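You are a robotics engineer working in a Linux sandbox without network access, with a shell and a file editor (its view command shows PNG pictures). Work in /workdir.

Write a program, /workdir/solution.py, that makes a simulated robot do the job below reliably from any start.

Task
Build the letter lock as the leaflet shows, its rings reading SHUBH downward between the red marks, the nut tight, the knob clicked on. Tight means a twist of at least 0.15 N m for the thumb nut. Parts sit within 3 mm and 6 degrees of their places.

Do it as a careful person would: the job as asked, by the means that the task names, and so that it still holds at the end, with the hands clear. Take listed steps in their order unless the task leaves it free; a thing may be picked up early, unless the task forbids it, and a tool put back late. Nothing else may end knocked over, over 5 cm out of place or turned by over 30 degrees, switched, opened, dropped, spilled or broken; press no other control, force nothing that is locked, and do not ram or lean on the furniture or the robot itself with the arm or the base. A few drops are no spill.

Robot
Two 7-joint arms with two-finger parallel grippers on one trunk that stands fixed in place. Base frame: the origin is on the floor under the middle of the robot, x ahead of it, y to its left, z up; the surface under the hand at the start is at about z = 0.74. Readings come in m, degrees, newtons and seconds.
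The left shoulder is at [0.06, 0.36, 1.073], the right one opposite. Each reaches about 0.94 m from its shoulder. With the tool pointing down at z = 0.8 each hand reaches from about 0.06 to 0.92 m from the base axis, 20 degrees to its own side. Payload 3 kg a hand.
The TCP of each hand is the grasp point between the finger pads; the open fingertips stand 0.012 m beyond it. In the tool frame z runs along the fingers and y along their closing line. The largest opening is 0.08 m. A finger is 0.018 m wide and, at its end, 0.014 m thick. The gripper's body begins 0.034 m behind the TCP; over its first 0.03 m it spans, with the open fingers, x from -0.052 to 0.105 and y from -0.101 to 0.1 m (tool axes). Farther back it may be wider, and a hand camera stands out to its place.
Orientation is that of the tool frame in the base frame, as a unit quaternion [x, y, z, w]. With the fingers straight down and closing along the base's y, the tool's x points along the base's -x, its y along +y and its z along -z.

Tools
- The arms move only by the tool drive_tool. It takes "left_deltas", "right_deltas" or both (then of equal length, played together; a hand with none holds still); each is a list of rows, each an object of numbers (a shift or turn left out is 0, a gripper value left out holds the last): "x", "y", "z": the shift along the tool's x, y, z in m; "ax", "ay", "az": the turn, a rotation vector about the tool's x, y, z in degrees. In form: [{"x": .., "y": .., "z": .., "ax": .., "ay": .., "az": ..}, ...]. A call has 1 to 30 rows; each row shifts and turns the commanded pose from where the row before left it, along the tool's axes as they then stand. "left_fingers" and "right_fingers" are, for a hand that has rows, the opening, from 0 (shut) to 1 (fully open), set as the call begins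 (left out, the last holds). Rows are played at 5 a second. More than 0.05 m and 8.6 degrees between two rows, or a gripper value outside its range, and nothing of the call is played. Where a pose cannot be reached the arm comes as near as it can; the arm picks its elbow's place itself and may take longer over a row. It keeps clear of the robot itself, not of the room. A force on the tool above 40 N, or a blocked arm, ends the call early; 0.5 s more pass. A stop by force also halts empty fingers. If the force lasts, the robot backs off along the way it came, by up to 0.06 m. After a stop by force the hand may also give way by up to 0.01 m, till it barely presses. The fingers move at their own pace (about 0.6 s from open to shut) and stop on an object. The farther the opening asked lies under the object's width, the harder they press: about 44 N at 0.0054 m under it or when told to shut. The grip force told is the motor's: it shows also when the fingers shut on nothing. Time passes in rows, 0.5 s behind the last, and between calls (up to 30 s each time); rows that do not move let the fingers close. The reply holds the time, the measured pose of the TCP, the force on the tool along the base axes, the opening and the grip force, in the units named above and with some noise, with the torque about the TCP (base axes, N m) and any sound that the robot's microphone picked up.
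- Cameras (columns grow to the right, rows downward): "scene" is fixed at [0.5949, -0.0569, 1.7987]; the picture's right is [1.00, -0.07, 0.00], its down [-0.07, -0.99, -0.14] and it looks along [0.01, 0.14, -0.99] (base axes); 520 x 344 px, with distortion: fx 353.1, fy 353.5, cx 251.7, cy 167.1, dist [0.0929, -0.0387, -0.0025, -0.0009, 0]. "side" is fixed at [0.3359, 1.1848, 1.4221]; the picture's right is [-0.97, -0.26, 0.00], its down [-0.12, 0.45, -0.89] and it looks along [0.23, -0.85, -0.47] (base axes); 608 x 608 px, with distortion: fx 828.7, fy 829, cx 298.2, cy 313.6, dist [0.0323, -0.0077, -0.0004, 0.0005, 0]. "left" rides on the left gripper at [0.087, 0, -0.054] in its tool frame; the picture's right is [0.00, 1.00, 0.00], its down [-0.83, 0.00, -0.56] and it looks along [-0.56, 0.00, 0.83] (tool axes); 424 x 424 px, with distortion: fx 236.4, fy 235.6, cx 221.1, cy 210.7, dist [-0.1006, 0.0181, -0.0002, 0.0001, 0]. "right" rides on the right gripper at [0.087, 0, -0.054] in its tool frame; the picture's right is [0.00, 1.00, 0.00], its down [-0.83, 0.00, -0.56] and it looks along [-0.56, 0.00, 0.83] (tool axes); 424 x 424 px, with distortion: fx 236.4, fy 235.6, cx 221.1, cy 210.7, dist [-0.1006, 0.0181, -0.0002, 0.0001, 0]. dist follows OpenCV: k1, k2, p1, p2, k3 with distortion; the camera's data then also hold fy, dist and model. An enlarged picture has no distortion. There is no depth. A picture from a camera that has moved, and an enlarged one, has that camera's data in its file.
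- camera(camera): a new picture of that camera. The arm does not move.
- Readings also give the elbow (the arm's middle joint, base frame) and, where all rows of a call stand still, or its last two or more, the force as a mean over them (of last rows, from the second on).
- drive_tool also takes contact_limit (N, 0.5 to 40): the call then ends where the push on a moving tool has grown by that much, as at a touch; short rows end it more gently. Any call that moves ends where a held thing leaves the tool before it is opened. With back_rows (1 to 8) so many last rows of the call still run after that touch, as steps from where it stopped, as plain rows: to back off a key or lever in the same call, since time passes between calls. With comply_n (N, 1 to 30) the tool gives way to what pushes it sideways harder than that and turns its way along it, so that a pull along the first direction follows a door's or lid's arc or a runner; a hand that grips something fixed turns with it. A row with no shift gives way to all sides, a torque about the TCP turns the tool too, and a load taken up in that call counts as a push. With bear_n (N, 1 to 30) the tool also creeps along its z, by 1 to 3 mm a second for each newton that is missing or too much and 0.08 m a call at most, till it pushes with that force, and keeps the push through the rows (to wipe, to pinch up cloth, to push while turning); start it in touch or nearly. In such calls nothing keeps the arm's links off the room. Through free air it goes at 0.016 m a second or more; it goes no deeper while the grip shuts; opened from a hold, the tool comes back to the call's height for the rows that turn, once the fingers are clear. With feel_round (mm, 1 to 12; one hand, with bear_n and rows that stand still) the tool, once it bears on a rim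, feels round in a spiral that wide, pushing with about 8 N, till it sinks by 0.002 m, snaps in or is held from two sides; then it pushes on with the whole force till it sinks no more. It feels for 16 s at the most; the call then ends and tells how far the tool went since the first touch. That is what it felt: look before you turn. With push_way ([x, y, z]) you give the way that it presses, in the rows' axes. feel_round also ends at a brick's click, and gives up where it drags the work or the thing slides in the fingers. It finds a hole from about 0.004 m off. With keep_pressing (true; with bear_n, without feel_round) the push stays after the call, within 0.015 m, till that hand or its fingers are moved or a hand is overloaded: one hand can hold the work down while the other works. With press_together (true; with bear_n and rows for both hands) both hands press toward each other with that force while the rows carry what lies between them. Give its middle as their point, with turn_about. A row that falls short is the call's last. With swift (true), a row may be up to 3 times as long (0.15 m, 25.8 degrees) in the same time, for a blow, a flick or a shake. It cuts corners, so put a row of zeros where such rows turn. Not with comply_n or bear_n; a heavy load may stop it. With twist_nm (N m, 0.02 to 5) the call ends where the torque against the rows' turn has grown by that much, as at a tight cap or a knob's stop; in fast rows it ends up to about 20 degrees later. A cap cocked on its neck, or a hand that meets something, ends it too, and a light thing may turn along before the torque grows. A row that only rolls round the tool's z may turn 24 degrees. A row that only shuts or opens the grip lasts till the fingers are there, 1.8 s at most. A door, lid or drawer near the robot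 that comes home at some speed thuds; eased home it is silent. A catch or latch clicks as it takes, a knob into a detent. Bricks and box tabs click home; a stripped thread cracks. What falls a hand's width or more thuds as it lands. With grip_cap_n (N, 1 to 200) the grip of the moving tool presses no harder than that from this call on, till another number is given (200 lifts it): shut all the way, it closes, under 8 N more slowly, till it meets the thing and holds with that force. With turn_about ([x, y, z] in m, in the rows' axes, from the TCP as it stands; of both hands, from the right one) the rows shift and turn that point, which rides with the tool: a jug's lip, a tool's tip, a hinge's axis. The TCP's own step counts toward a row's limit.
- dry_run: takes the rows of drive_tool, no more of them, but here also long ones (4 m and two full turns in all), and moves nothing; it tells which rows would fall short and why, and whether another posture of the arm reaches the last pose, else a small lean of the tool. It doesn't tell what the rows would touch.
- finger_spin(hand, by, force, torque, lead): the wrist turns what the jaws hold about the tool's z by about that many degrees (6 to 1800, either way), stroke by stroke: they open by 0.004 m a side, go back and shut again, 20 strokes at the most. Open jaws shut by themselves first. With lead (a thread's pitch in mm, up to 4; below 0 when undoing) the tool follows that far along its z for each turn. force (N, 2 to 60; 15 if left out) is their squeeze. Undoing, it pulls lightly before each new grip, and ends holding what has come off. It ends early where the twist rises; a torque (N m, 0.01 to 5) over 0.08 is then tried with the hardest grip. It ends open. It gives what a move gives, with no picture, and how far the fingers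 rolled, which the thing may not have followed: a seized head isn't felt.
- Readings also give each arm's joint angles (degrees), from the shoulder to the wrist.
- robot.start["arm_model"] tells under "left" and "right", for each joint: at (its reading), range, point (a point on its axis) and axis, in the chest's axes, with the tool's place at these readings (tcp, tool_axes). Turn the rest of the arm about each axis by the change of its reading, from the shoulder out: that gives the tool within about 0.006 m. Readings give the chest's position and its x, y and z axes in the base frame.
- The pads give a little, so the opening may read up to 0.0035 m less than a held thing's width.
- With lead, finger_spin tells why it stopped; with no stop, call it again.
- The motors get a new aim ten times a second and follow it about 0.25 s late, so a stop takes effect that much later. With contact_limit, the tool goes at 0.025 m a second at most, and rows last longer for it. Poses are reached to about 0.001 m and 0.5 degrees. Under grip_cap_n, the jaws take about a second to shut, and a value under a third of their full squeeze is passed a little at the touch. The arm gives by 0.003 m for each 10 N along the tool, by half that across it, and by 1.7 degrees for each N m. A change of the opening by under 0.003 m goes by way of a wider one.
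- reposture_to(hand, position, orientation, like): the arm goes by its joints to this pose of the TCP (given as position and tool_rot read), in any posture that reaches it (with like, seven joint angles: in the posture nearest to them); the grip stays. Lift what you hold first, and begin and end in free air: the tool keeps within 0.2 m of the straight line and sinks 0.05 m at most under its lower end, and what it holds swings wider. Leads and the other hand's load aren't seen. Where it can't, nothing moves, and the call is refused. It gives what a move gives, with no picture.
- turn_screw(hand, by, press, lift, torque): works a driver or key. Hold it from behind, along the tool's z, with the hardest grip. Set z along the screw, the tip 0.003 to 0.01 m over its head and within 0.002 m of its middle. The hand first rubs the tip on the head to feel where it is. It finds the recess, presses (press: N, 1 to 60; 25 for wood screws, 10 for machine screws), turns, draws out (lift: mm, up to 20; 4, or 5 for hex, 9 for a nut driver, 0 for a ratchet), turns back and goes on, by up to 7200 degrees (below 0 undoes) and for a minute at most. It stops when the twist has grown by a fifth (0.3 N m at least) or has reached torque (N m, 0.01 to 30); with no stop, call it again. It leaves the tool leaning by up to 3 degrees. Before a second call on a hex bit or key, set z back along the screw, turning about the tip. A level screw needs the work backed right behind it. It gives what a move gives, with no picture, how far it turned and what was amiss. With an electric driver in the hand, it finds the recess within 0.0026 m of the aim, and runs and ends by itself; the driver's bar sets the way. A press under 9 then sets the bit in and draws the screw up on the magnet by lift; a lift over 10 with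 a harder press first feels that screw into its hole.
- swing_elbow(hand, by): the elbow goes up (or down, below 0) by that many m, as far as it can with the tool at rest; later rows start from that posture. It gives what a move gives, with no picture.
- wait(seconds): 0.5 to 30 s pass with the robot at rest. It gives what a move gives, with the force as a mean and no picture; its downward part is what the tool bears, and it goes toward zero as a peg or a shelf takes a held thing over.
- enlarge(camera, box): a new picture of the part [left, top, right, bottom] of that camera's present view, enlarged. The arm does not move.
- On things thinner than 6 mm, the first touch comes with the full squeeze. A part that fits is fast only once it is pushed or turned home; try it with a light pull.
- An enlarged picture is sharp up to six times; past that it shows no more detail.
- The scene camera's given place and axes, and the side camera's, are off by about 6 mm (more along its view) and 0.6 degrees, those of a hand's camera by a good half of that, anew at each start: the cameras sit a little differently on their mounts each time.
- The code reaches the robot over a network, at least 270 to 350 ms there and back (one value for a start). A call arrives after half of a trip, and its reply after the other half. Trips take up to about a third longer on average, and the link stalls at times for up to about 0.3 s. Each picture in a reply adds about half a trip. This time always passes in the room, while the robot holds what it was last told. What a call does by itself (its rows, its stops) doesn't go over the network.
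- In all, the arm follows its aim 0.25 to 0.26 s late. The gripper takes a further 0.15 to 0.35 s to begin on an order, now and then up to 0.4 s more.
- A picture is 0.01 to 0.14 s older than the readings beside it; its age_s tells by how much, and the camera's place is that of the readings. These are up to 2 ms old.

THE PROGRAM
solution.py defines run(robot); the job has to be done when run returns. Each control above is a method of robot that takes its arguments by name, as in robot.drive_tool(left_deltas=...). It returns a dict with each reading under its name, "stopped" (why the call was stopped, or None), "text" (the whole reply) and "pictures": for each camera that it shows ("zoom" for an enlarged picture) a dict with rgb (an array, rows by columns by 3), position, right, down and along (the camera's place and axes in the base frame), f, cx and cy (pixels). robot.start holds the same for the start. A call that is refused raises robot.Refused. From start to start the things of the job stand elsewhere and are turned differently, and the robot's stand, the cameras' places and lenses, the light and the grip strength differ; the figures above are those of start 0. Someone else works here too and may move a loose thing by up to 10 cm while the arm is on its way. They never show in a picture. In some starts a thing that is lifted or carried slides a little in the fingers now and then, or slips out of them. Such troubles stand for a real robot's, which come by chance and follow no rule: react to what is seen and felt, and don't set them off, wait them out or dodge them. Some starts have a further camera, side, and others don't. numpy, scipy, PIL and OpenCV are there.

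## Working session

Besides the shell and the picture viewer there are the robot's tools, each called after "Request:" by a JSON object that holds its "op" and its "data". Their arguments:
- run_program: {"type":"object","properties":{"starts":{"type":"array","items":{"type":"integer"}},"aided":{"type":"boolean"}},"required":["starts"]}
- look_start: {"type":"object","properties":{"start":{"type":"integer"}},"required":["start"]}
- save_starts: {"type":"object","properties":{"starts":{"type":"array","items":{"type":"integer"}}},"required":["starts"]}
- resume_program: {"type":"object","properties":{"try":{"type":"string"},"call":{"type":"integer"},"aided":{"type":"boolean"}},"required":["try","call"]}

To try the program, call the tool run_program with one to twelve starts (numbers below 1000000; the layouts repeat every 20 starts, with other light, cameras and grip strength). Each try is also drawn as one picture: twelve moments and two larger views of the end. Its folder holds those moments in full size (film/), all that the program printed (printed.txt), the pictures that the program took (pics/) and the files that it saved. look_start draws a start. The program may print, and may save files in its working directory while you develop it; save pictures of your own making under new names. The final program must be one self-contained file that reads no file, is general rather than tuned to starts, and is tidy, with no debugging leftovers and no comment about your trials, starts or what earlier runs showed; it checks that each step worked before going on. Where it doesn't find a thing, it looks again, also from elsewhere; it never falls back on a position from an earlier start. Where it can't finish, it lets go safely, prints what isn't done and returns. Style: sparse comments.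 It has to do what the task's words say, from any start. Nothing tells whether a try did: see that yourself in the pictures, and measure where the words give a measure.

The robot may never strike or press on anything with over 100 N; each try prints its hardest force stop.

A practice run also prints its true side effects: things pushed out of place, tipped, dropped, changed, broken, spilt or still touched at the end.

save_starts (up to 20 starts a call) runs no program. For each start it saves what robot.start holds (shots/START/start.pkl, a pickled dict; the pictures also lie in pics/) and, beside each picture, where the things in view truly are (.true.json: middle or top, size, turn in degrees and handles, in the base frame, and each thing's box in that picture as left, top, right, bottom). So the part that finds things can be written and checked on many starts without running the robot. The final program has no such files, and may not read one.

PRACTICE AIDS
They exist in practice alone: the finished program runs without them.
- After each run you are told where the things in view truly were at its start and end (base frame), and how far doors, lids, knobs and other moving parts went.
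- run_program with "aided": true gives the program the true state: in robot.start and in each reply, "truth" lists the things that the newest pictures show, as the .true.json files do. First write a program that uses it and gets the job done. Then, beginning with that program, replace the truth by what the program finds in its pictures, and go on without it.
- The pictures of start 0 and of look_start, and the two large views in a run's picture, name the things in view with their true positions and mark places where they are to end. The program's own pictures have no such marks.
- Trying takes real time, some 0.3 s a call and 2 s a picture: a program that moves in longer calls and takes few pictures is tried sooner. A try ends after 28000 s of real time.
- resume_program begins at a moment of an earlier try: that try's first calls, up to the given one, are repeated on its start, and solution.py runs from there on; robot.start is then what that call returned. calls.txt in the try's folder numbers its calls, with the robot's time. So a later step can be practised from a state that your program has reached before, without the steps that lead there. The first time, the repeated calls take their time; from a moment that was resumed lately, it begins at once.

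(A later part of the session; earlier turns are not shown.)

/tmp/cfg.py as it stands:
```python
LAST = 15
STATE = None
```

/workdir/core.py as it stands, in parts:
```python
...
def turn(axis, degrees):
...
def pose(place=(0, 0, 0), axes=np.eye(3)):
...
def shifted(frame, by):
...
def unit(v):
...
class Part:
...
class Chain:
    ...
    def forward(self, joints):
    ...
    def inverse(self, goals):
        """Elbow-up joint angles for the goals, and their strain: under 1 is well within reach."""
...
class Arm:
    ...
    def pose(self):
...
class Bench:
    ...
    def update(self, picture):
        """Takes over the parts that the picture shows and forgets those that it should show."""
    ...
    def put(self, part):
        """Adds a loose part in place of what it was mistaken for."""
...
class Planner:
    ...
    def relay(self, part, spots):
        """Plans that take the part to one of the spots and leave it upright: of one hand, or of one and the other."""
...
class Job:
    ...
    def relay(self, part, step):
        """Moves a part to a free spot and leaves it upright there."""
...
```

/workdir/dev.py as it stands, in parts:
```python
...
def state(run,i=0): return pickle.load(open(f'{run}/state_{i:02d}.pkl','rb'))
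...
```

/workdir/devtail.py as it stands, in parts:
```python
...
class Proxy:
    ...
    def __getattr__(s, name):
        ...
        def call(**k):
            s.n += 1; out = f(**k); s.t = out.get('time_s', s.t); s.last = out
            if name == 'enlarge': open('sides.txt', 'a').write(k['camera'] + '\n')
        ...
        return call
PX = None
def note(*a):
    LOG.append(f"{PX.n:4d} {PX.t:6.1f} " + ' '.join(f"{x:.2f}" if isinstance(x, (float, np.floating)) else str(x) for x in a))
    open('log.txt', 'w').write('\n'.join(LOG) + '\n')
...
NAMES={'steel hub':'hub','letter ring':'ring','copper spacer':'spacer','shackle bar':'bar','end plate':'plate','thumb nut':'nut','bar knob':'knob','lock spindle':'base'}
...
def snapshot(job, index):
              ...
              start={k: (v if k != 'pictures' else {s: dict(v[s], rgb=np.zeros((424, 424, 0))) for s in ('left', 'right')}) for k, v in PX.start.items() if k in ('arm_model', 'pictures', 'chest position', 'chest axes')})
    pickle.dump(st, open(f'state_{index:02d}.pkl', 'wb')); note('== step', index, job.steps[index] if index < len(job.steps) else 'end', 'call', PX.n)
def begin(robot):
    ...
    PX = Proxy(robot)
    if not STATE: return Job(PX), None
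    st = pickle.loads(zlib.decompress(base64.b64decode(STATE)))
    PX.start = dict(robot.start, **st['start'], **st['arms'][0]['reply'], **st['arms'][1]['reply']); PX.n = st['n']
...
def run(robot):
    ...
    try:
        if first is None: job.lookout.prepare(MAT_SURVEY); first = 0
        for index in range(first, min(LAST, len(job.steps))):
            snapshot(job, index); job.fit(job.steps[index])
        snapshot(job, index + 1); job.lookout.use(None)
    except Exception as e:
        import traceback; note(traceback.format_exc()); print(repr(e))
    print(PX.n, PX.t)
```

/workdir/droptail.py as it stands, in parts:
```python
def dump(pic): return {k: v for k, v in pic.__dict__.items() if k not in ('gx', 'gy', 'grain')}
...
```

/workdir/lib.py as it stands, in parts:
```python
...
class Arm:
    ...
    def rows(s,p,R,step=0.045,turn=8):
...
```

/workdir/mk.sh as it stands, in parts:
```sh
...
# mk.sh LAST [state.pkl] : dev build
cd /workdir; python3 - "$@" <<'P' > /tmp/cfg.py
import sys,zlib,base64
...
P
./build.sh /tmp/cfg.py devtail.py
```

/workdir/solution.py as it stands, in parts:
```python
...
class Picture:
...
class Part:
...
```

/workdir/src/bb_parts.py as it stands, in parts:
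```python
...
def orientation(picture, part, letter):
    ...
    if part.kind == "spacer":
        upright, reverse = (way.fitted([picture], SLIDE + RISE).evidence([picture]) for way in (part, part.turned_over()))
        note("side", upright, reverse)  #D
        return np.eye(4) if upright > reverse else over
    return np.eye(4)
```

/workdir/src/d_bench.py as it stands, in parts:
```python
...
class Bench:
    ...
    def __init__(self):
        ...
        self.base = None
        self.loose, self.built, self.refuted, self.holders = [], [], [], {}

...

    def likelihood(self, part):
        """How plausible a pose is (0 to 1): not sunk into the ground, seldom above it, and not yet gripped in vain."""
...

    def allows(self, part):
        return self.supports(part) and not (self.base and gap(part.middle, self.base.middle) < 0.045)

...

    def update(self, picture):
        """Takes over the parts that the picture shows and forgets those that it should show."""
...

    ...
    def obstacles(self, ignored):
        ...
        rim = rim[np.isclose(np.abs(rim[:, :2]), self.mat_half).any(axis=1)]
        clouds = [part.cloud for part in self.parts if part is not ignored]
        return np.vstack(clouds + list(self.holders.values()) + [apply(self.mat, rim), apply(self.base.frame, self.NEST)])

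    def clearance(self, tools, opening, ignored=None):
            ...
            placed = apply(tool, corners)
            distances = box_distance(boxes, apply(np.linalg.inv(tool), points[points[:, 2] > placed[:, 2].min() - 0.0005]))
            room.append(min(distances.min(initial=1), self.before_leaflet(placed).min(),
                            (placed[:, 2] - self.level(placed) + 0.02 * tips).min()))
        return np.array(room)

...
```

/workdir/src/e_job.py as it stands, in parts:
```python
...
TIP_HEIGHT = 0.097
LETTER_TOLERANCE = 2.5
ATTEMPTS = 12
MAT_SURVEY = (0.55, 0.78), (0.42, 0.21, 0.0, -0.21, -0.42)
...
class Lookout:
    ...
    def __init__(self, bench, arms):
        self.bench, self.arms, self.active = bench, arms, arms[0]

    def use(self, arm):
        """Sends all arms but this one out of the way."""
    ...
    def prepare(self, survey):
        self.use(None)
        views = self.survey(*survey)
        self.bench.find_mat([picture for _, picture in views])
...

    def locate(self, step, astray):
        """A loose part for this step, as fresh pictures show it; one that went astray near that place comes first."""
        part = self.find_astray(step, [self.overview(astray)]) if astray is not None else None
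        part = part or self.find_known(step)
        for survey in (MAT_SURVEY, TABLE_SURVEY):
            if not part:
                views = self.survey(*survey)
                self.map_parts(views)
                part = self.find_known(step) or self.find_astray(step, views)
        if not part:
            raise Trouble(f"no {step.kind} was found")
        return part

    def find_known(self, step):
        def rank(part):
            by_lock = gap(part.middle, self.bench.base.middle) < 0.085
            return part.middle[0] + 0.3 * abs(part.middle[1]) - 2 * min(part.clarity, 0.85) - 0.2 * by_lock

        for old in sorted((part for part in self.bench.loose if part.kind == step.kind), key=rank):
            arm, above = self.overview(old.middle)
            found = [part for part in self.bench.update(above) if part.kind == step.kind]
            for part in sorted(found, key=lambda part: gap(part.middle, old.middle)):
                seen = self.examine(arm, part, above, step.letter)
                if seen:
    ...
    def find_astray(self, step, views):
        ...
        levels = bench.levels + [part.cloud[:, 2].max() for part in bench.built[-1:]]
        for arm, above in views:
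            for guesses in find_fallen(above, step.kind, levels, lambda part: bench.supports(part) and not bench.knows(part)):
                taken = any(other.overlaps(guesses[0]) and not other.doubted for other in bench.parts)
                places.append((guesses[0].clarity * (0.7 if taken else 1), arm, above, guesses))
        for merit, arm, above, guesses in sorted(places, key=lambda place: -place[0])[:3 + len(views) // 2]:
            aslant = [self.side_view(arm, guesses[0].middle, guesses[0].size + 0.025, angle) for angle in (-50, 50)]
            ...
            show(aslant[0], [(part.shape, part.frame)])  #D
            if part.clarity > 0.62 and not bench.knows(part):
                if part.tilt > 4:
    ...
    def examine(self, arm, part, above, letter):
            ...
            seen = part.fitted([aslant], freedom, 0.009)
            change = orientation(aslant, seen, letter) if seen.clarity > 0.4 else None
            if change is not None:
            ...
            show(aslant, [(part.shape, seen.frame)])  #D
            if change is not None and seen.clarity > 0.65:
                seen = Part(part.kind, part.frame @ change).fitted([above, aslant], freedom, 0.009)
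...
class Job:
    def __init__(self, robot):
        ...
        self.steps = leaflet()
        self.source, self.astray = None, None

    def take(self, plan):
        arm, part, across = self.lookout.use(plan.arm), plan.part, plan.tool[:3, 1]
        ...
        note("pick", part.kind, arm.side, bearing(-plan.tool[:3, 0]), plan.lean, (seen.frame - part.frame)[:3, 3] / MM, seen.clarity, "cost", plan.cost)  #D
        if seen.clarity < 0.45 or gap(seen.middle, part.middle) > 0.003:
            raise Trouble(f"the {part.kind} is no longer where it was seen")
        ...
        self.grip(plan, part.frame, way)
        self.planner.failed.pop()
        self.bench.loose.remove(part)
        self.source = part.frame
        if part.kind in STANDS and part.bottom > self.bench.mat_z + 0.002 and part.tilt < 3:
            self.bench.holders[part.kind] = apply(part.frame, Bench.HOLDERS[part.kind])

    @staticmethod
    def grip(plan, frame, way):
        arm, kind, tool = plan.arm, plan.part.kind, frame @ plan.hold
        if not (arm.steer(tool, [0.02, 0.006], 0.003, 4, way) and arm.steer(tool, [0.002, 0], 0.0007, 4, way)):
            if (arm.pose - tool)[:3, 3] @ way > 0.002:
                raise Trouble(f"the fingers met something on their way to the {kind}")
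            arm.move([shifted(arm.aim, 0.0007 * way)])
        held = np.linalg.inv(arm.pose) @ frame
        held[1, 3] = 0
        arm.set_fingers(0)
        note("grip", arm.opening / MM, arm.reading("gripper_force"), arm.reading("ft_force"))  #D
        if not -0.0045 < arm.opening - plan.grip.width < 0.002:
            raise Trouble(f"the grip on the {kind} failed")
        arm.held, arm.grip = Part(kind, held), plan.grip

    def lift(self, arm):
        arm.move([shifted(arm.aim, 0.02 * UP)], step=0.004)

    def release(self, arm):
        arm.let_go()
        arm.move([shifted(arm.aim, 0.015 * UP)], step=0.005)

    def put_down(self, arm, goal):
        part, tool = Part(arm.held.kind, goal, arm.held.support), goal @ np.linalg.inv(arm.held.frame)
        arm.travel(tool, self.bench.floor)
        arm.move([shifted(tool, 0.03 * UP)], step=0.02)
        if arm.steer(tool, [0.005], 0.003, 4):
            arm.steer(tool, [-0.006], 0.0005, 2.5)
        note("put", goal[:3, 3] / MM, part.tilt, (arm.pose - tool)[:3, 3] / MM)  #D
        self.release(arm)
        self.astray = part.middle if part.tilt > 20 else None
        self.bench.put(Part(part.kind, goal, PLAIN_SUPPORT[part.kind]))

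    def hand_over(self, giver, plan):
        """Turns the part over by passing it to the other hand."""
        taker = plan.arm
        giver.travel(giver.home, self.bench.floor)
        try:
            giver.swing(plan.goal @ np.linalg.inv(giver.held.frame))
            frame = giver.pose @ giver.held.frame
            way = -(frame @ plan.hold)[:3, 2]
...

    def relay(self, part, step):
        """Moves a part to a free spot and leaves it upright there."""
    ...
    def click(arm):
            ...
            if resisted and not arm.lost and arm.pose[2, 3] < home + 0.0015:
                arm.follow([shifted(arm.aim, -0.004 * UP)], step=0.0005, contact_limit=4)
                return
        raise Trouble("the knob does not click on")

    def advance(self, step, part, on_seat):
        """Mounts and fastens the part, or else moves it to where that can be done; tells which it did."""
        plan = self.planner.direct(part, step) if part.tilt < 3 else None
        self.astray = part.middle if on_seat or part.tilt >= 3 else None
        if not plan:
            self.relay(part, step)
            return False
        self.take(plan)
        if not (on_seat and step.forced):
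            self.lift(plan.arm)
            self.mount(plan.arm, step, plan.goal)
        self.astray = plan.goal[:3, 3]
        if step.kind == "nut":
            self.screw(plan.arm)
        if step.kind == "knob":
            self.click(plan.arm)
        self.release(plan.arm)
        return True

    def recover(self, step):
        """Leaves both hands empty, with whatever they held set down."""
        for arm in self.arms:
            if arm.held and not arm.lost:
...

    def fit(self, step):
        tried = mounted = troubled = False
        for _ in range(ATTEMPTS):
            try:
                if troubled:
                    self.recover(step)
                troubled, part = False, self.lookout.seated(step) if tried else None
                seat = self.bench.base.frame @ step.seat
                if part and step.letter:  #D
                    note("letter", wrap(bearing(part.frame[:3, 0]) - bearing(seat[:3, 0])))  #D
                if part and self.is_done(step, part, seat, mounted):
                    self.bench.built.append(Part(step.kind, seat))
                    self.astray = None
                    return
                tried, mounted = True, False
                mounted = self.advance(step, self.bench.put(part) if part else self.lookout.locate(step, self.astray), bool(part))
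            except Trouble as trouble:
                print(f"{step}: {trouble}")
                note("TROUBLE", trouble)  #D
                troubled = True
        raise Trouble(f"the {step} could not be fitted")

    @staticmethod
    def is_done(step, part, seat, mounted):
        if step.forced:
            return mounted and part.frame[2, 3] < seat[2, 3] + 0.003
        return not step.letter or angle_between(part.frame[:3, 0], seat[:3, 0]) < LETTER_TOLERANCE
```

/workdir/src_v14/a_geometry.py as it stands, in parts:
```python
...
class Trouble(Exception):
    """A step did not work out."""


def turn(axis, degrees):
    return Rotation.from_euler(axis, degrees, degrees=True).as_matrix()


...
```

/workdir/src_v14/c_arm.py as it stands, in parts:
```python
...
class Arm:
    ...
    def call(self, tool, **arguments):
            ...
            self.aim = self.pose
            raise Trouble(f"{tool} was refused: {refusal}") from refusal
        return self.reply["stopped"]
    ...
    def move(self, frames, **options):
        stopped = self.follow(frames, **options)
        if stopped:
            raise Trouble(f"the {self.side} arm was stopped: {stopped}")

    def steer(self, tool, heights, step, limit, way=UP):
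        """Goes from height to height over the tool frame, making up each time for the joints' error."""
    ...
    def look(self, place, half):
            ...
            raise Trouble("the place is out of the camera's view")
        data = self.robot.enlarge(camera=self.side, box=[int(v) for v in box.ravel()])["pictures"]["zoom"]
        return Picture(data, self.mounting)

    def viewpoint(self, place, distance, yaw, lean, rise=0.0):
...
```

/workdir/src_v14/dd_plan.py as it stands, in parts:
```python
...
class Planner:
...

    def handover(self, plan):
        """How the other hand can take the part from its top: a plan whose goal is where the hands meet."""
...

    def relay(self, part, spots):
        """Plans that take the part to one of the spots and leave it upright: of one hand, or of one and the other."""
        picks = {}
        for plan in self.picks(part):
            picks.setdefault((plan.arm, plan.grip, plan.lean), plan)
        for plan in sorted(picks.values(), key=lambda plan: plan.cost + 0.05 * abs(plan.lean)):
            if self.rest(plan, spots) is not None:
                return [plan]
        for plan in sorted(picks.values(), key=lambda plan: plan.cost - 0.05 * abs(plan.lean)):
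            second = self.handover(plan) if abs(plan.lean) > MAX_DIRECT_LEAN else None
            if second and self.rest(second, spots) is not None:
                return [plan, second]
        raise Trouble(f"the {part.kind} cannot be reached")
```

```bash
cd /workdir && cat t_plan.py | head -40; cat > /tmp/t.py <<'E'
import sys; sys.path.insert(0,'/workdir')
from dev import *
class R:
    class Refused(Exception): pass
def load(run,i):
    st=state(run,i); r=R(); r.start=dict(st['start'],**st['arms'][0]['reply'],**st['arms'][1]['reply'])
    job=Job(r); b=job.bench; b.__dict__.update(st['bench']); b.base=Part(*st['base'][0]); b.loose=[Part(*p) for p in st['loose']]; b.built=[Part(*p) for p in st['built']]
    return job
job=load('runs/014_start3',13); b=job.bench; step=job.steps[13]
b.loose=[p for p in b.loose if p.kind!='nut']
part=b.put(Part('nut',pose([.7372,-.2323,.770],turn('y',179.5))))
spots=job.planner.spots(part,step)
for k in range(6):
    plans=job.planner.relay(part,spots); job.planner.failed.append(plans[0].tool)
    g=plans[0].arm; goal=plans[1].goal@plans[0].hold
    for arm,goal in ((g,goal),(plans[1].arm,shifted(plans[1].goal@plans[1].hold,-0.1*(plans[1].goal@plans[1].hold)[:3,2]))):
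        J,S=arm.chain.inverse([arm.home,goal]); sh=np.linspace(0,1,21); F=arm.chain.forward(J[0]+np.outer(sh,J[1]-J[0]))[0][:,:3,3]
        d=unit(F[-1]-F[0]); dev=np.linalg.norm(np.cross(F-F[0],d),axis=1).max()
        print(arm.side,J[1].round(),S[1].round(2),'dev',dev.round(3),'sink',(min(F[0,2],F[-1,2])-F[:,2].min()).round(3))
print(job.arms[1].chain.low,job.arms[1].chain.high)
E
OMP_NUM_THREADS=1 python3 /tmp/t.py
```

```text
from dev import *
import core,json
core.note=lambda *a:None
class R: pass
def setup(s):
    r=R();r.start=pickle.load(open(f'shots/{s}/start.pkl','rb'));j=Job(r);b=j.bench
    T=json.load(open(f'shots/{s}/pics/000_scene.true.json'))['things'];P=[]
    for t in T:
        k=NAMES[t['name']];f=pose(np.r_[t['centre'][:2],t['foot_top_z'][0]+.0005*(t['foot_top_z'][0]>.75)],turn('z',t['yaw']))
        if k in('base','plate'): f=f@pose([-.018,0,0])
        p=Part(k,f);P.append(p.turned_over() if t['tilt']>90 else p)
    b.base=[p for p in P if p.kind=='base'][0];b.loose=[p for p in P if p.kind!='base']
    b.mat=pose(np.r_[b.base.middle[:2]+[.02,.003],0]);b.mat_half=np.array([.153,.423])
    return j,b
def show(pl): return f"{pl.arm.side[0]}{pl.lean},{bearing(-pl.tool[:3,0]):.0f} {pl.cost:.1f}"
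def one(s):
    j,b=setup(s);out=[];t0=time.time();Q=j.planner
    for st in j.steps:
        seat=b.base.frame@st.seat
        p=min([p for p in b.loose if p.kind==st.kind],key=lambda part: part.middle[0] + 0.3 * abs(part.middle[1]))
        pl=Q.direct(p,st) if p.tilt<3 else None;txt=''
        if not pl:
            try: sp=Q.spots(p,st);pls=Q.relay(p,sp)
            except Trouble as e: out.append(f'{st} FAIL');b.loose.remove(p);continue
            txt='[relay '+' > '.join(map(show,pls))+']';p.frame=Q.rest(pls[-1],sp);txt+=f'tilt {p.tilt:.0f}';p.frame=pose(p.frame[:3,3],turn('z',bearing(p.frame[:3,0])));pl=Q.direct(p,st)
            if not pl: out.append(f'{st} {txt} FAIL2');b.loose.remove(p);continue
        res=wrap(bearing(pl.goal[:3,0])-bearing(seat[:3,0]))
        if txt or pl.cost>9 or (st.letter and abs(res)>1): out.append(f"{st.kind[:2]}{txt}:{show(pl)}"+(f"({res:.0f})" if st.letter else ''))
        b.loose.remove(p);b.built.append(Part(st.kind,pl.goal))
        if p.kind in Bench.HOLDERS: b.holders[p.kind]=apply(p.frame,Bench.HOLDERS[p.kind])
    return f"{s} {time.time()-t0:.0f}s "+' | '.join(out)
if __name__=='__main__':
    from multiprocessing import Pool
    for l in Pool(2).imap(one,map(int,sys.argv[1:])): print(l)
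right [ 27.   7.   0. 134.  97.  58. -18.] 0.0 dev 0.031 sink 0.0
left [  4.  28.   0. 135. 100. 108.  58.] 0.0 dev 0.053 sink 0.0
right [ 21.  14.   0. 135. 108.  79.  10.] 0.0 dev 0.021 sink 0.0
left [   5.   10.    0.  140.   95.   87. -100.] 0.0 dev 0.037 sink 0.006
right [ 20.  36.   0. 128. 121. 123. -92.] 0.0 dev 0.055 sink 0.011
left [ 20. -10.   0. 137.  64.  53.  39.] 0.0 dev 0.029 sink 0.0
right [  19.   24.    0.  133.  115.  101. -103.] 0.0 dev 0.04 sink 0.006
left [  12.   -3.    0.  141.   84.   68. -169.] 0.0 dev 0.019 sink 0.013
right [ 21.  14.   0. 135. 109.  79.  60.] 0.0 dev 0.021 sink 0.0
left [  5.  10.   0. 140.  95.  87. -50.] 0.0 dev 0.037 sink 0.006
right [  20.   36.    0.  128.  121.  123. -137.] 0.0 dev 0.055 sink 0.011
left [ 20. -10.   0. 137.  64.  53.  14.] 0.0 dev 0.029 sink 0.0
[-164.  -99. -164.    6. -164.  -33. -209.] [164.  99. 164. 174. 164. 179. 119.]
```

```bash
cd /workdir && python3 - <<'E'
def sub(p, old, new, n=1):
    s=open(p).read(); assert s.count(old)>=1, (p, old); open(p,'w').write(s.replace(old,new) if n==0 else s.replace(old,new,n))
def between(p, a, b, new):
    s=open(p).read(); i=s.index(a); j=s.index(b,i) if b else len(s); open(p,'w').write(s[:i]+new+s[j:])

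p='src/c_arm.py'
sub(p,'''            if stopped:
                return False
            self.trim = np.clip(self.trim + 0.7 * ((tool - self.pose)[:3, 3] + height * way), -0.003, 0.003)
''','''            error = (tool - self.pose)[:3, 3] + height * way
            self.trim = np.clip(self.trim + 0.7 * (error - bool(stopped) * (error @ way) * way), -0.003, 0.003)
            if stopped:
                return False
''')
sub(p,'''        data = self.robot.enlarge(camera=self.side, box=[int(v) for v in box.ravel()])["pictures"]["zoom"]
        return Picture(data, self.mounting)
''','''        reply = self.robot.enlarge(camera=self.side, box=[int(v) for v in box.ravel()])
        return Picture(reply["pictures"]["zoom"], self.mounting)
''')

p='src/d_bench.py'
between(p,'    def likelihood','    def allows','''    def failures(self, part):
        """How often the hand has failed to get a part that seemed to lie like this."""
        return sum(np.linalg.norm(other.middle - part.middle) < 0.004
                   and angle_between(other.frame[:3, 2], part.frame[:3, 2]) < 20 for other in self.missed)

    def likelihood(self, part):
        """How plausible a pose is (0 to 1): not sunk into the ground, seldom above it, and not yet tried in vain."""
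        cloud = part.cloud
        height = (cloud[:, 2] - np.where(self.inside_mat(cloud) > MAT_RIM, *self.levels)).min()
        return np.interp(height / MM, [-4, -2, 2, 4], [0.4, 1, 1, 0.95]) * 0.92 ** self.failures(part)

''')
sub(p,'self.built, self.refuted,','self.built, self.missed,')

p='src/dd_plan.py'
between(p,'    def handover','    def relay','''    def handovers(self, plan):
        """Ways for the other hand to take the part from its top: plans whose goals are where the hands meet."""
        taker, upright = self.arms[1 - self.arms.index(plan.arm)], Part(plan.part.kind, np.eye(4))
        giver = apply(plan.hold, box_points(hand_boxes(plan.grip.opening)[:8]))
        side = np.sign(taker.home[1, 3])
        meetings = np.array([pose(MEETING_PLACE, turn("z", 90 * side + heading) @ turn("y", tilt) @ turn("z", spin))
                             for heading in (-25, 0, 25) for tilt in (50, 70, 90, 110) for spin in range(0, 360, 15)])

        def effort(arm, hold):
            joints, strain = arm.chain.inverse(meetings @ hold)
            return strain + 0.01 * np.abs(joints[:, 5] - 85)

        giving = np.where(side * (meetings @ plan.hold)[:, 1, 2] > 0.5, effort(plan.arm, plan.hold), np.inf)
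        best = {}
        for grip in GRIPS[upright.kind]:
            for yaw, lean in itertools.product((yaw for yaw in grip.yaws if yaw % 10 == 0), (0, 20)):
                hold = grip.hold(upright, yaw, lean)
                boxes = np.vstack([hand_boxes(grip.opening), hand_boxes(grip.width)[:2]])
                room = box_distance(boxes, apply(np.linalg.inv(hold), giver)).min()
                if room > 0.003 and grip.takes(upright, hold):
                    costs = giving + effort(taker, hold) + 0.005 * lean + 80 * max(0.006 - room, 0)
                    for group, index in enumerate(costs.reshape(-1, 24).argmin(axis=1) + np.arange(0, len(costs), 24)):
                        if costs[index] < (best[group].cost if group in best else 2):
                            best[group] = Plan(taker, plan.part, grip, hold, costs[index], meetings[index])
        return sorted(best.values(), key=lambda option: option.cost)

''')
between(p,'    def relay',None,'''    def relay(self, part, spots):
        """A plan that takes the part so that it can be left upright on one of the spots, and the handovers it needs."""
        picks = {}
        for plan in self.picks(part):
            picks.setdefault((plan.arm, plan.grip, plan.lean), plan)
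        for plan in sorted(picks.values(), key=lambda plan: plan.cost + 0.05 * abs(plan.lean)):
            if self.rest(plan, spots) is not None:
                return plan, []
        for plan in sorted(picks.values(), key=lambda plan: plan.cost - 0.05 * abs(plan.lean)):
            options = self.handovers(plan)[:6] if abs(plan.lean) > MAX_DIRECT_LEAN else []
            options = [option for option in options if self.rest(option, spots) is not None]
            if options:
                return plan, options
        raise Trouble(f"the {part.kind} cannot be reached")


''')

p='src/e_job.py'
sub(p,'''LETTER_TOLERANCE = 2.5
''','''LETTER_TOLERANCE = 1.2
''')
sub(p,'''        self.bench, self.arms, self.active = bench, arms, arms[0]
''','''        self.bench, self.arms, self.active = bench, arms, arms[0]
        self.demand = 1.0
''')
between(p,'    def locate','    def find_known','''    def locate(self, step, astray):
        """A loose part for this step, as fresh pictures show it; one that went astray near that place comes first."""
        part = self.find_astray(step, [self.overview(astray)]) if astray is not None else None
        part, views = part or self.find_known(step), []
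        for survey in (MAT_SURVEY, TABLE_SURVEY):
            if not part:
                views += self.survey(*survey)
                self.map_parts(views)
                part = self.find_known(step)
        part = part or self.find_astray(step, views[len(MAT_SURVEY[0]) * len(MAT_SURVEY[1]):])
        if not part:
            self.demand *= 0.75
            raise Trouble(f"no {step.kind} was found")
        return part

''')
sub(p,'''            return part.middle[0] + 0.3 * abs(part.middle[1]) - 2 * min(part.clarity, 0.85) - 0.2 * by_lock
''','''            return (part.middle[0] + 0.3 * abs(part.middle[1]) - 2 * min(part.clarity, 0.85) - 0.2 * by_lock
                    + 0.2 * self.bench.failures(part))
''')
sub(p,'''            found = [part for part in self.bench.update(above) if part.kind == step.kind]
            for part in sorted(found, key=lambda part: gap(part.middle, old.middle)):
''','''            found = [part for part in self.bench.update(above) if part.kind == step.kind]
            for part in sorted(found, key=lambda part: gap(part.middle, old.middle)):
''')
sub(p,"[:3 + len(views) // 2]:","[:5 + len(views) // 2]:")
sub(p,"if part.clarity > 0.62 and not bench.knows(part):","if part.clarity > 0.62 * self.demand and not bench.knows(part):")
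sub(p,"if seen.clarity > 0.4 else None","if seen.clarity > 0.4 * self.demand else None")
sub(p,"if change is not None and seen.clarity > 0.65:","if change is not None and seen.clarity > 0.65 * self.demand:")
sub(p,"if seen.clarity < 0.45 or gap","if seen.clarity < 0.45 * self.lookout.demand or gap")
sub(p,'''        self.planner.failed.pop()
        self.bench.loose.remove(part)
''','''        self.planner.failed.pop()
        self.bench.missed.clear()
        self.bench.loose.remove(part)
''')
between(p,'    def hand_over','    @staticmethod\n    def check_hold','''    @staticmethod
    def meet(giver, options):
        """Brings the hands face to face in the first of the ways that both arms can go."""
        for plan in options:
            try:
                giver.swing(plan.goal @ np.linalg.inv(giver.held.frame))
                plan.arm.set_fingers(plan.grip.opening)
                plan.arm.swing(giver.pose @ giver.held.frame @ plan.hold @ pose(-0.1 * UP))
                return plan
            except Refusal:
                continue
        raise Trouble("the hands cannot meet")

    def hand_over(self, giver, options):
        """Turns the part over by passing it to the other hand; returns the plan by which that now holds it."""
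        giver.travel(giver.home, self.bench.floor)
        try:
            plan = self.meet(giver, options)
            frame = giver.pose @ giver.held.frame
            self.grip(plan, frame, -(frame @ plan.hold)[:3, 2])
            giver.let_go()
            return plan
        finally:
            for arm in sorted(self.arms, key=lambda arm: bool(arm.held)):
                if not arm.held:
                    arm.let_go()
                if gap(arm.pose[:3, 3], MEETING_PLACE) < 0.15:
                    arm.follow([arm.aim @ pose(-0.06 * UP)], step=0.01)
                    arm.swing(arm.home)

    def relay(self, part, step):
        """Moves a part to a free spot and leaves it upright there."""
        spots = self.planner.spots(part, step)
        plan, handovers = self.planner.relay(part, spots)
        self.take(plan)
        self.lift(plan.arm)
        if handovers:
            plan = self.hand_over(plan.arm, handovers)
        goal = self.planner.rest(plan, spots)
        if goal is None:
            raise Trouble(f"there is no place for the {part.kind}")
        self.put_down(self.lookout.use(plan.arm), goal)

''')
between(p,'    @staticmethod\n    def screw','    @staticmethod\n    def click','''    @staticmethod
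    def screw(arm, seat):
        """Tells whether the nut is down and resists the twist; if not, runs it down."""
        turns = ((arm.pose @ arm.held.frame)[2, 3] - seat[2, 3]) / THREAD_PITCH / MM
        before = arm.reading("ft_torque")[2]
        resisted = arm.follow([arm.aim @ pose(axes=turn("z", 30))], swing=1.2, twist_nm=NUT_TWIST)
        note("twist", turns, before, arm.reading("ft_torque")[2], bool(resisted), arm.opening / MM)  #D
        if arm.lost:
            raise Trouble("the nut slipped out of the fingers")
        if turns < 2.5 and (resisted or abs(arm.reading("ft_torque")[2] - before) > NUT_TWIST):
            return True
        arm.held, spin = None, dict(hand=arm.side, force=15, torque=NUT_TWIST)
        if resisted:  # It has started askew.
            arm.call("finger_spin", by=-120, lead=-THREAD_PITCH, **spin)
        for _ in range(max(int(turns), 0) + 2):
            stopped = arm.call("finger_spin", by=360, lead=THREAD_PITCH, **spin)
            arm.aim = arm.pose
            note("spin", arm.pose[:3, 3] / MM, arm.opening / MM, arm.reply["fingers rolled"], arm.reply["strokes"], arm.reply.get("heard"))  #D
            if stopped:
                break
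        return False

''')
between(p,'    def advance','    def recover','''    def advance(self, step, part, on_seat):
        """Mounts and fastens the part, or else gets it nearer to that; tells whether it is fast."""
        plan = self.planner.direct(part, step) if part.tilt < 3 else None
        self.astray = part.middle if on_seat or part.tilt >= 3 and self.bench.failures(part) < 2 else None
        self.bench.missed.append(Part(part.kind, part.frame))
        if not plan:
            self.relay(part, step)
            return False
        self.take(plan)
        arm, twist = plan.arm, wrap(bearing(plan.goal[:3, 0]) - bearing(part.frame[:3, 0]))
        if on_seat and step.letter and abs(twist) < 15:
            axis = pose((arm.aim @ arm.held.frame)[:3, 3])
            arm.move([axis @ pose(axes=turn("z", twist)) @ np.linalg.inv(axis) @ arm.aim], swing=1, rest=2)
        elif not (on_seat and step.forced):
            self.lift(arm)
            self.mount(arm, step, plan.goal)
        self.astray = plan.goal[:3, 3]
        fast = self.screw(arm, plan.goal) if step.kind == "nut" else step.kind != "knob" or self.click(arm)
        self.release(arm)
        return fast

''')
sub(p,'''                arm.follow([shifted(arm.aim, -0.004 * UP)], step=0.0005, contact_limit=4)
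                return
''','''                arm.follow([shifted(arm.aim, -0.004 * UP)], step=0.0005, contact_limit=4)
                return True
''')
between(p,'    def fit(self',None,'''    def fit(self, step):
        """Works on a step till a fresh look shows it done."""
        tried = fast = troubled = False
        self.lookout.demand, tolerance = 1.0, LETTER_TOLERANCE
        for _ in range(ATTEMPTS):
            try:
                if troubled:
                    self.recover(step)
                troubled, part = False, self.lookout.seated(step) if tried else None
                seat = self.bench.base.frame @ step.seat
                if part and step.letter:  #D
                    note("letter", wrap(bearing(part.frame[:3, 0]) - bearing(seat[:3, 0])))  #D
                if part and self.is_done(step, part.frame, seat, fast, tolerance):
                    self.bench.built.append(Part(step.kind, seat))
                    self.astray = None
                    return
                tried, fast, tolerance = True, False, tolerance + 0.4 * bool(part)
                found = self.bench.put(part) if part else self.lookout.locate(step, self.astray)
                fast = self.advance(step, found, bool(part))
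            except self.faults as trouble:
                print(f"{step}: {trouble}")
                note("TROUBLE", repr(trouble))  #D
                troubled = True
                if self.lookout.demand < 0.5:
                    break
        raise Trouble(f"the {step} could not be fitted")

    @staticmethod
    def is_done(step, frame, seat, fast, tolerance):
        if step.forced:
            return fast and frame[2, 3] < seat[2, 3] + 0.003
        return not step.letter or angle_between(frame[:3, 0], seat[:3, 0]) < tolerance

    def prepare(self):
        for survey in (MAT_SURVEY, TABLE_SURVEY, MAT_SURVEY):
            try:
                return self.lookout.prepare(survey)
            except self.faults as trouble:
                print(trouble)
                note("TROUBLE", repr(trouble))  #D
        raise Trouble("the work place was not recognised")

    def finish(self):
        """Sets down whatever is held and takes both hands clear."""
        for _ in range(3):
            try:
                if len(self.bench.built) < len(self.steps) and self.bench.base:
                    self.recover(self.steps[len(self.bench.built)])
                return self.lookout.use(None)
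            except self.faults as trouble:
                print(trouble)
        return None


''')
sub(p,'''        self.source, self.astray = None, None
''','''        self.source, self.astray = None, None
        self.faults = Trouble, robot.Refused, ValueError, cv2.error
''')
p='src/a_geometry.py'
sub(p,'''    """A step did not work out."""
''','''    """A step did not work out."""


class Refusal(Trouble):
    """The robot did not accept a call."""
''')
sub('src/c_arm.py','raise Trouble(f"{tool} was refused','raise Refusal(f"{tool} was refused')
E
cat > final_tail.py <<'E'
def run(robot):
    job = Job(robot)
    try:
        job.prepare()
        for step in job.steps:
            job.fit(step)
        print("The lock is built.")
    except Trouble as trouble:
        print(f"Giving up, as {trouble}. Not done:", ", ".join(map(str, job.steps[len(job.bench.built):])))
    finally:
        job.finish()
E
cat > final.sh <<'E'
#!/bin/bash
cd /workdir; cat src/*.py final_tail.py | grep -v '#D$' > solution.py; python3 -c "import solution" && wc -l solution.py; awk 'length>120 {print FILENAME": "FNR": "length}' solution.py; grep -n 'note(\|show(\|truth' solution.py
E
chmod +x final.sh; ./final.sh
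```

```text
1599 solution.py
solution.py: 614: 122
solution.py: 933: 122
solution.py: 942: 123
solution.py: 1270: 126
```

```bash
cd /workdir && python3 - <<'E'
exec(open('/dev/stdin').read()) if False else None
def sub(p, old, new):
    s=open(p).read(); assert s.count(old)==1, (p, old, s.count(old)); open(p,'w').write(s.replace(old,new))
p='src/e_job.py'
sub(p,'''        part, views = part or self.find_known(step), []
''','''        part = part or self.find_known(step)
''')
sub(p,"views += self.survey(*survey)","views = self.survey(*survey)")
sub(p,"self.find_astray(step, views[len(MAT_SURVEY[0]) * len(MAT_SURVEY[1]):])","self.find_astray(step, views)")
sub(p,'''        for arm, above in views:
            for guesses in find_fallen(above, step.kind, levels, lambda part: bench.supports(part) and not bench.knows(part)):
''','''        for arm, above in views:
            for guesses in find_fallen(above, step.kind, levels, bench.admits):
''')
sub('src/d_bench.py','''    def update(self, picture):''','''    def admits(self, part):
        return self.supports(part) and not self.knows(part)

    def update(self, picture):''')
sub('src/d_bench.py','''        clouds = [part.cloud for part in self.parts if part is not ignored]
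        return np.vstack(clouds + list(self.holders.values()) + [apply(self.mat, rim), apply(self.base.frame, self.NEST)])
''','''        clouds = [part.cloud for part in self.parts if part is not ignored] + list(self.holders.values())
        return np.vstack(clouds + [apply(self.mat, rim), apply(self.base.frame, self.NEST)])
''')
sub('src/d_bench.py','''            distances = box_distance(boxes, apply(np.linalg.inv(tool), points[points[:, 2] > placed[:, 2].min() - 0.0005]))
            room.append(min(distances.min(initial=1), self.before_leaflet(placed).min(),
''','''            high = apply(np.linalg.inv(tool), points[points[:, 2] > placed[:, 2].min() - 0.0005])
            room.append(min(box_distance(boxes, high).min(initial=1), self.before_leaflet(placed).min(),
''')
sub('src/bb_parts.py','''        upright, reverse = (way.fitted([picture], SLIDE + RISE).evidence([picture]) for way in (part, part.turned_over()))
''','''        upright, reverse = (way.fitted([picture], SLIDE + RISE).evidence([picture])
                            for way in (part, part.turned_over()))
''')
p='devtail.py'
sub(p,"job.lookout.prepare(MAT_SURVEY); first = 0","job.prepare(); first = 0")
sub(p,'''    pickle.dump(st, open(f'state_{index:02d}.pkl', 'wb')); note(''','''    T = PX.last.get('truth') or []
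    R = sorted((t['centre'][2], t['yaw']) for t in T if t['name'] == 'letter ring' and gap(t['centre'], b.base.frame[:3, 3]) < .01)
    if R: note('yaws', [float(wrap(y - [-112.5, 67.5, 157.5, -112.5, -22.5][int(round((z - .7785) / .0124)) % 5])) for z, y in R], [t['yaw'] for t in T if t['name'] == 'lock spindle'])
    pickle.dump(st, open(f'state_{index:02d}.pkl', 'wb')); note(''')
sub(p,'''        snapshot(job, index + 1); job.lookout.use(None)
    except Exception as e:
        import traceback; note(traceback.format_exc()); print(repr(e))
''','''        snapshot(job, index + 1)
    except Exception as e:
        import traceback; note(traceback.format_exc()); print(repr(e))
    job.finish(); note('finished')
''')
sub(p,'''    if not STATE: return Job(PX), None
''','''    if not STATE: PX.job = Job(PX); return PX.job, None
''')
sub(p,'''            s.n += 1; out = f(**k); s.t''','''            s.n += 1; out = INJECT(f, k) if name == 'drive_tool' else f(**k); s.t''')
sub(p,'''PX = None
''','''PX = None
INJECT = lambda f, k: f(**k)
''')
E
cat > injtail.py <<'E'
DROP = dict(left=None, rng=None, count=0)
_lift = Job.lift
def lift(self, arm):
    if DROP['rng'] is None: DROP['rng'] = np.random.default_rng(int(PX.start['left_position'][0] * 1e4) + SEED)
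    rng = DROP['rng']; p = {'hub': .2, 'ring': .2}.get(arm.held.kind, .4)
    DROP['left'] = None
    _lift(self, arm)
    if rng.random() < p and DROP['count'] < 5: DROP['left'] = rng.choice([0, 1, 1, 1, 1, 2, 2])
Job.lift = lift
def INJECT(f, k):
    side = 'left' if 'left_deltas' in k else 'right'; arm = PX.job.arms[side == 'right']
    if DROP['left'] is None or not arm.held or 'contact_limit' in k or side + '_fingers' in k: return f(**k)
    if DROP['left'] > 0: DROP['left'] -= 1; return f(**k)
    DROP['left'] = None; DROP['count'] += 1; key = side + '_deltas'; rows = k[key]; i = int(DROP['rng'].integers(0, len(rows)))
    if i: f(**{key: rows[:i]}); PX.n += 1
    zero = [dict(x=0.0)]
    f(**{key: (rows[i:i + 3] + zero * 3)[:4], side + '_fingers': float((arm.opening + .008) / .08)})
    out = dict(f(**{key: zero * 4, side + '_fingers': 0.0})); PX.n += 2
    T = [t for t in PX.r.camera(camera='scene').get('truth') or [] if NAMES.get(t['name']) == arm.held.kind]
    known = [p.middle for p in PX.job.bench.parts]
    T = [t for t in T if min(np.linalg.norm(t['centre'] - m) for m in known) > .004]
    note('INJECT', arm.held.kind, 'at', np.array(out[side + '_position']) / MM, [(np.array(t['centre']) / MM, t['tilt']) for t in T])
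    out['stopped'] = 'the held thing left the tool (injected)'
    return out
E
echo "SEED = 1" > /tmp/seed.py; ./mk.sh 15; ./build.sh /tmp/cfg.py /tmp/seed.py devtail.py injtail.py
sed -i 's/try: sp=Q.spots(p,st);pls=Q.relay(p,sp)/try: sp=Q.spots(p,st);a,h=Q.relay(p,sp);pls=[a]+h[:1];print(s,len(h),[round(x.cost,2) for x in h])/' t_plan.py; OMP_NUM_THREADS=1 timeout 500 python3 t_plan.py 0 19 3 8
```

```text
1690 solution.py
1715 solution.pymultiprocessing.pool.RemoteTraceback: 
"""
Traceback (most recent call last):
  File "/workdir/t_plan.py", line 17, in one
    j,b=setup(s);out=[];t0=time.time();Q=j.planner
        ~~~~~^^^
  File "/workdir/t_plan.py", line 6, in setup
    r=R();r.start=pickle.load(open(f'shots/{s}/start.pkl','rb'));j=Job(r);b=j.bench
                                                                   ~~~^^^
  File "/workdir/core.py", line 1341, in __init__
    self.faults = Trouble, robot.Refused, ValueError, cv2.error
                           ^^^^^^^^^^^^^
AttributeError: 'R' object has no attribute 'Refused'
"""

The above exception was the direct cause of the following exception:

Traceback (most recent call last):
  File "/workdir/t_plan.py", line 34, in <module>
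    for l in Pool(2).imap(one,map(int,sys.argv[1:])): print(l)
             ~~~~~~~~~~~~^^^^^^^^^^^^^^^^^^^^^^^^^^^
AttributeError: 'R' object has no attribute 'Refused'
```

```bash
cd /workdir && sed -i 's/^class R: pass/class R:\n    class Refused(Exception): pass/' t_plan.py && OMP_NUM_THREADS=1 timeout 500 python3 t_plan.py 0 19 3 8; python3 -m pyflakes solution.py 2>&1 | head
```

```text
0 24s sp[relay l-155,6 1.2 > r0,-94 0.1]tilt 0:l15,-10 3.4
19 21s sp[relay r180,0 2.1 > l0,90 0.1]tilt 0:r0,-20 4.3 | pl[relay l-30,-60 4.9]tilt 0:l30,70 8.2
3 18s sp[relay r-30,-4 8.2]tilt 0:r15,70 3.7
8 12s nu[relay r20,170 3.3]tilt 0:l0,35 4.2
python3.13: No module named pyflakes
```

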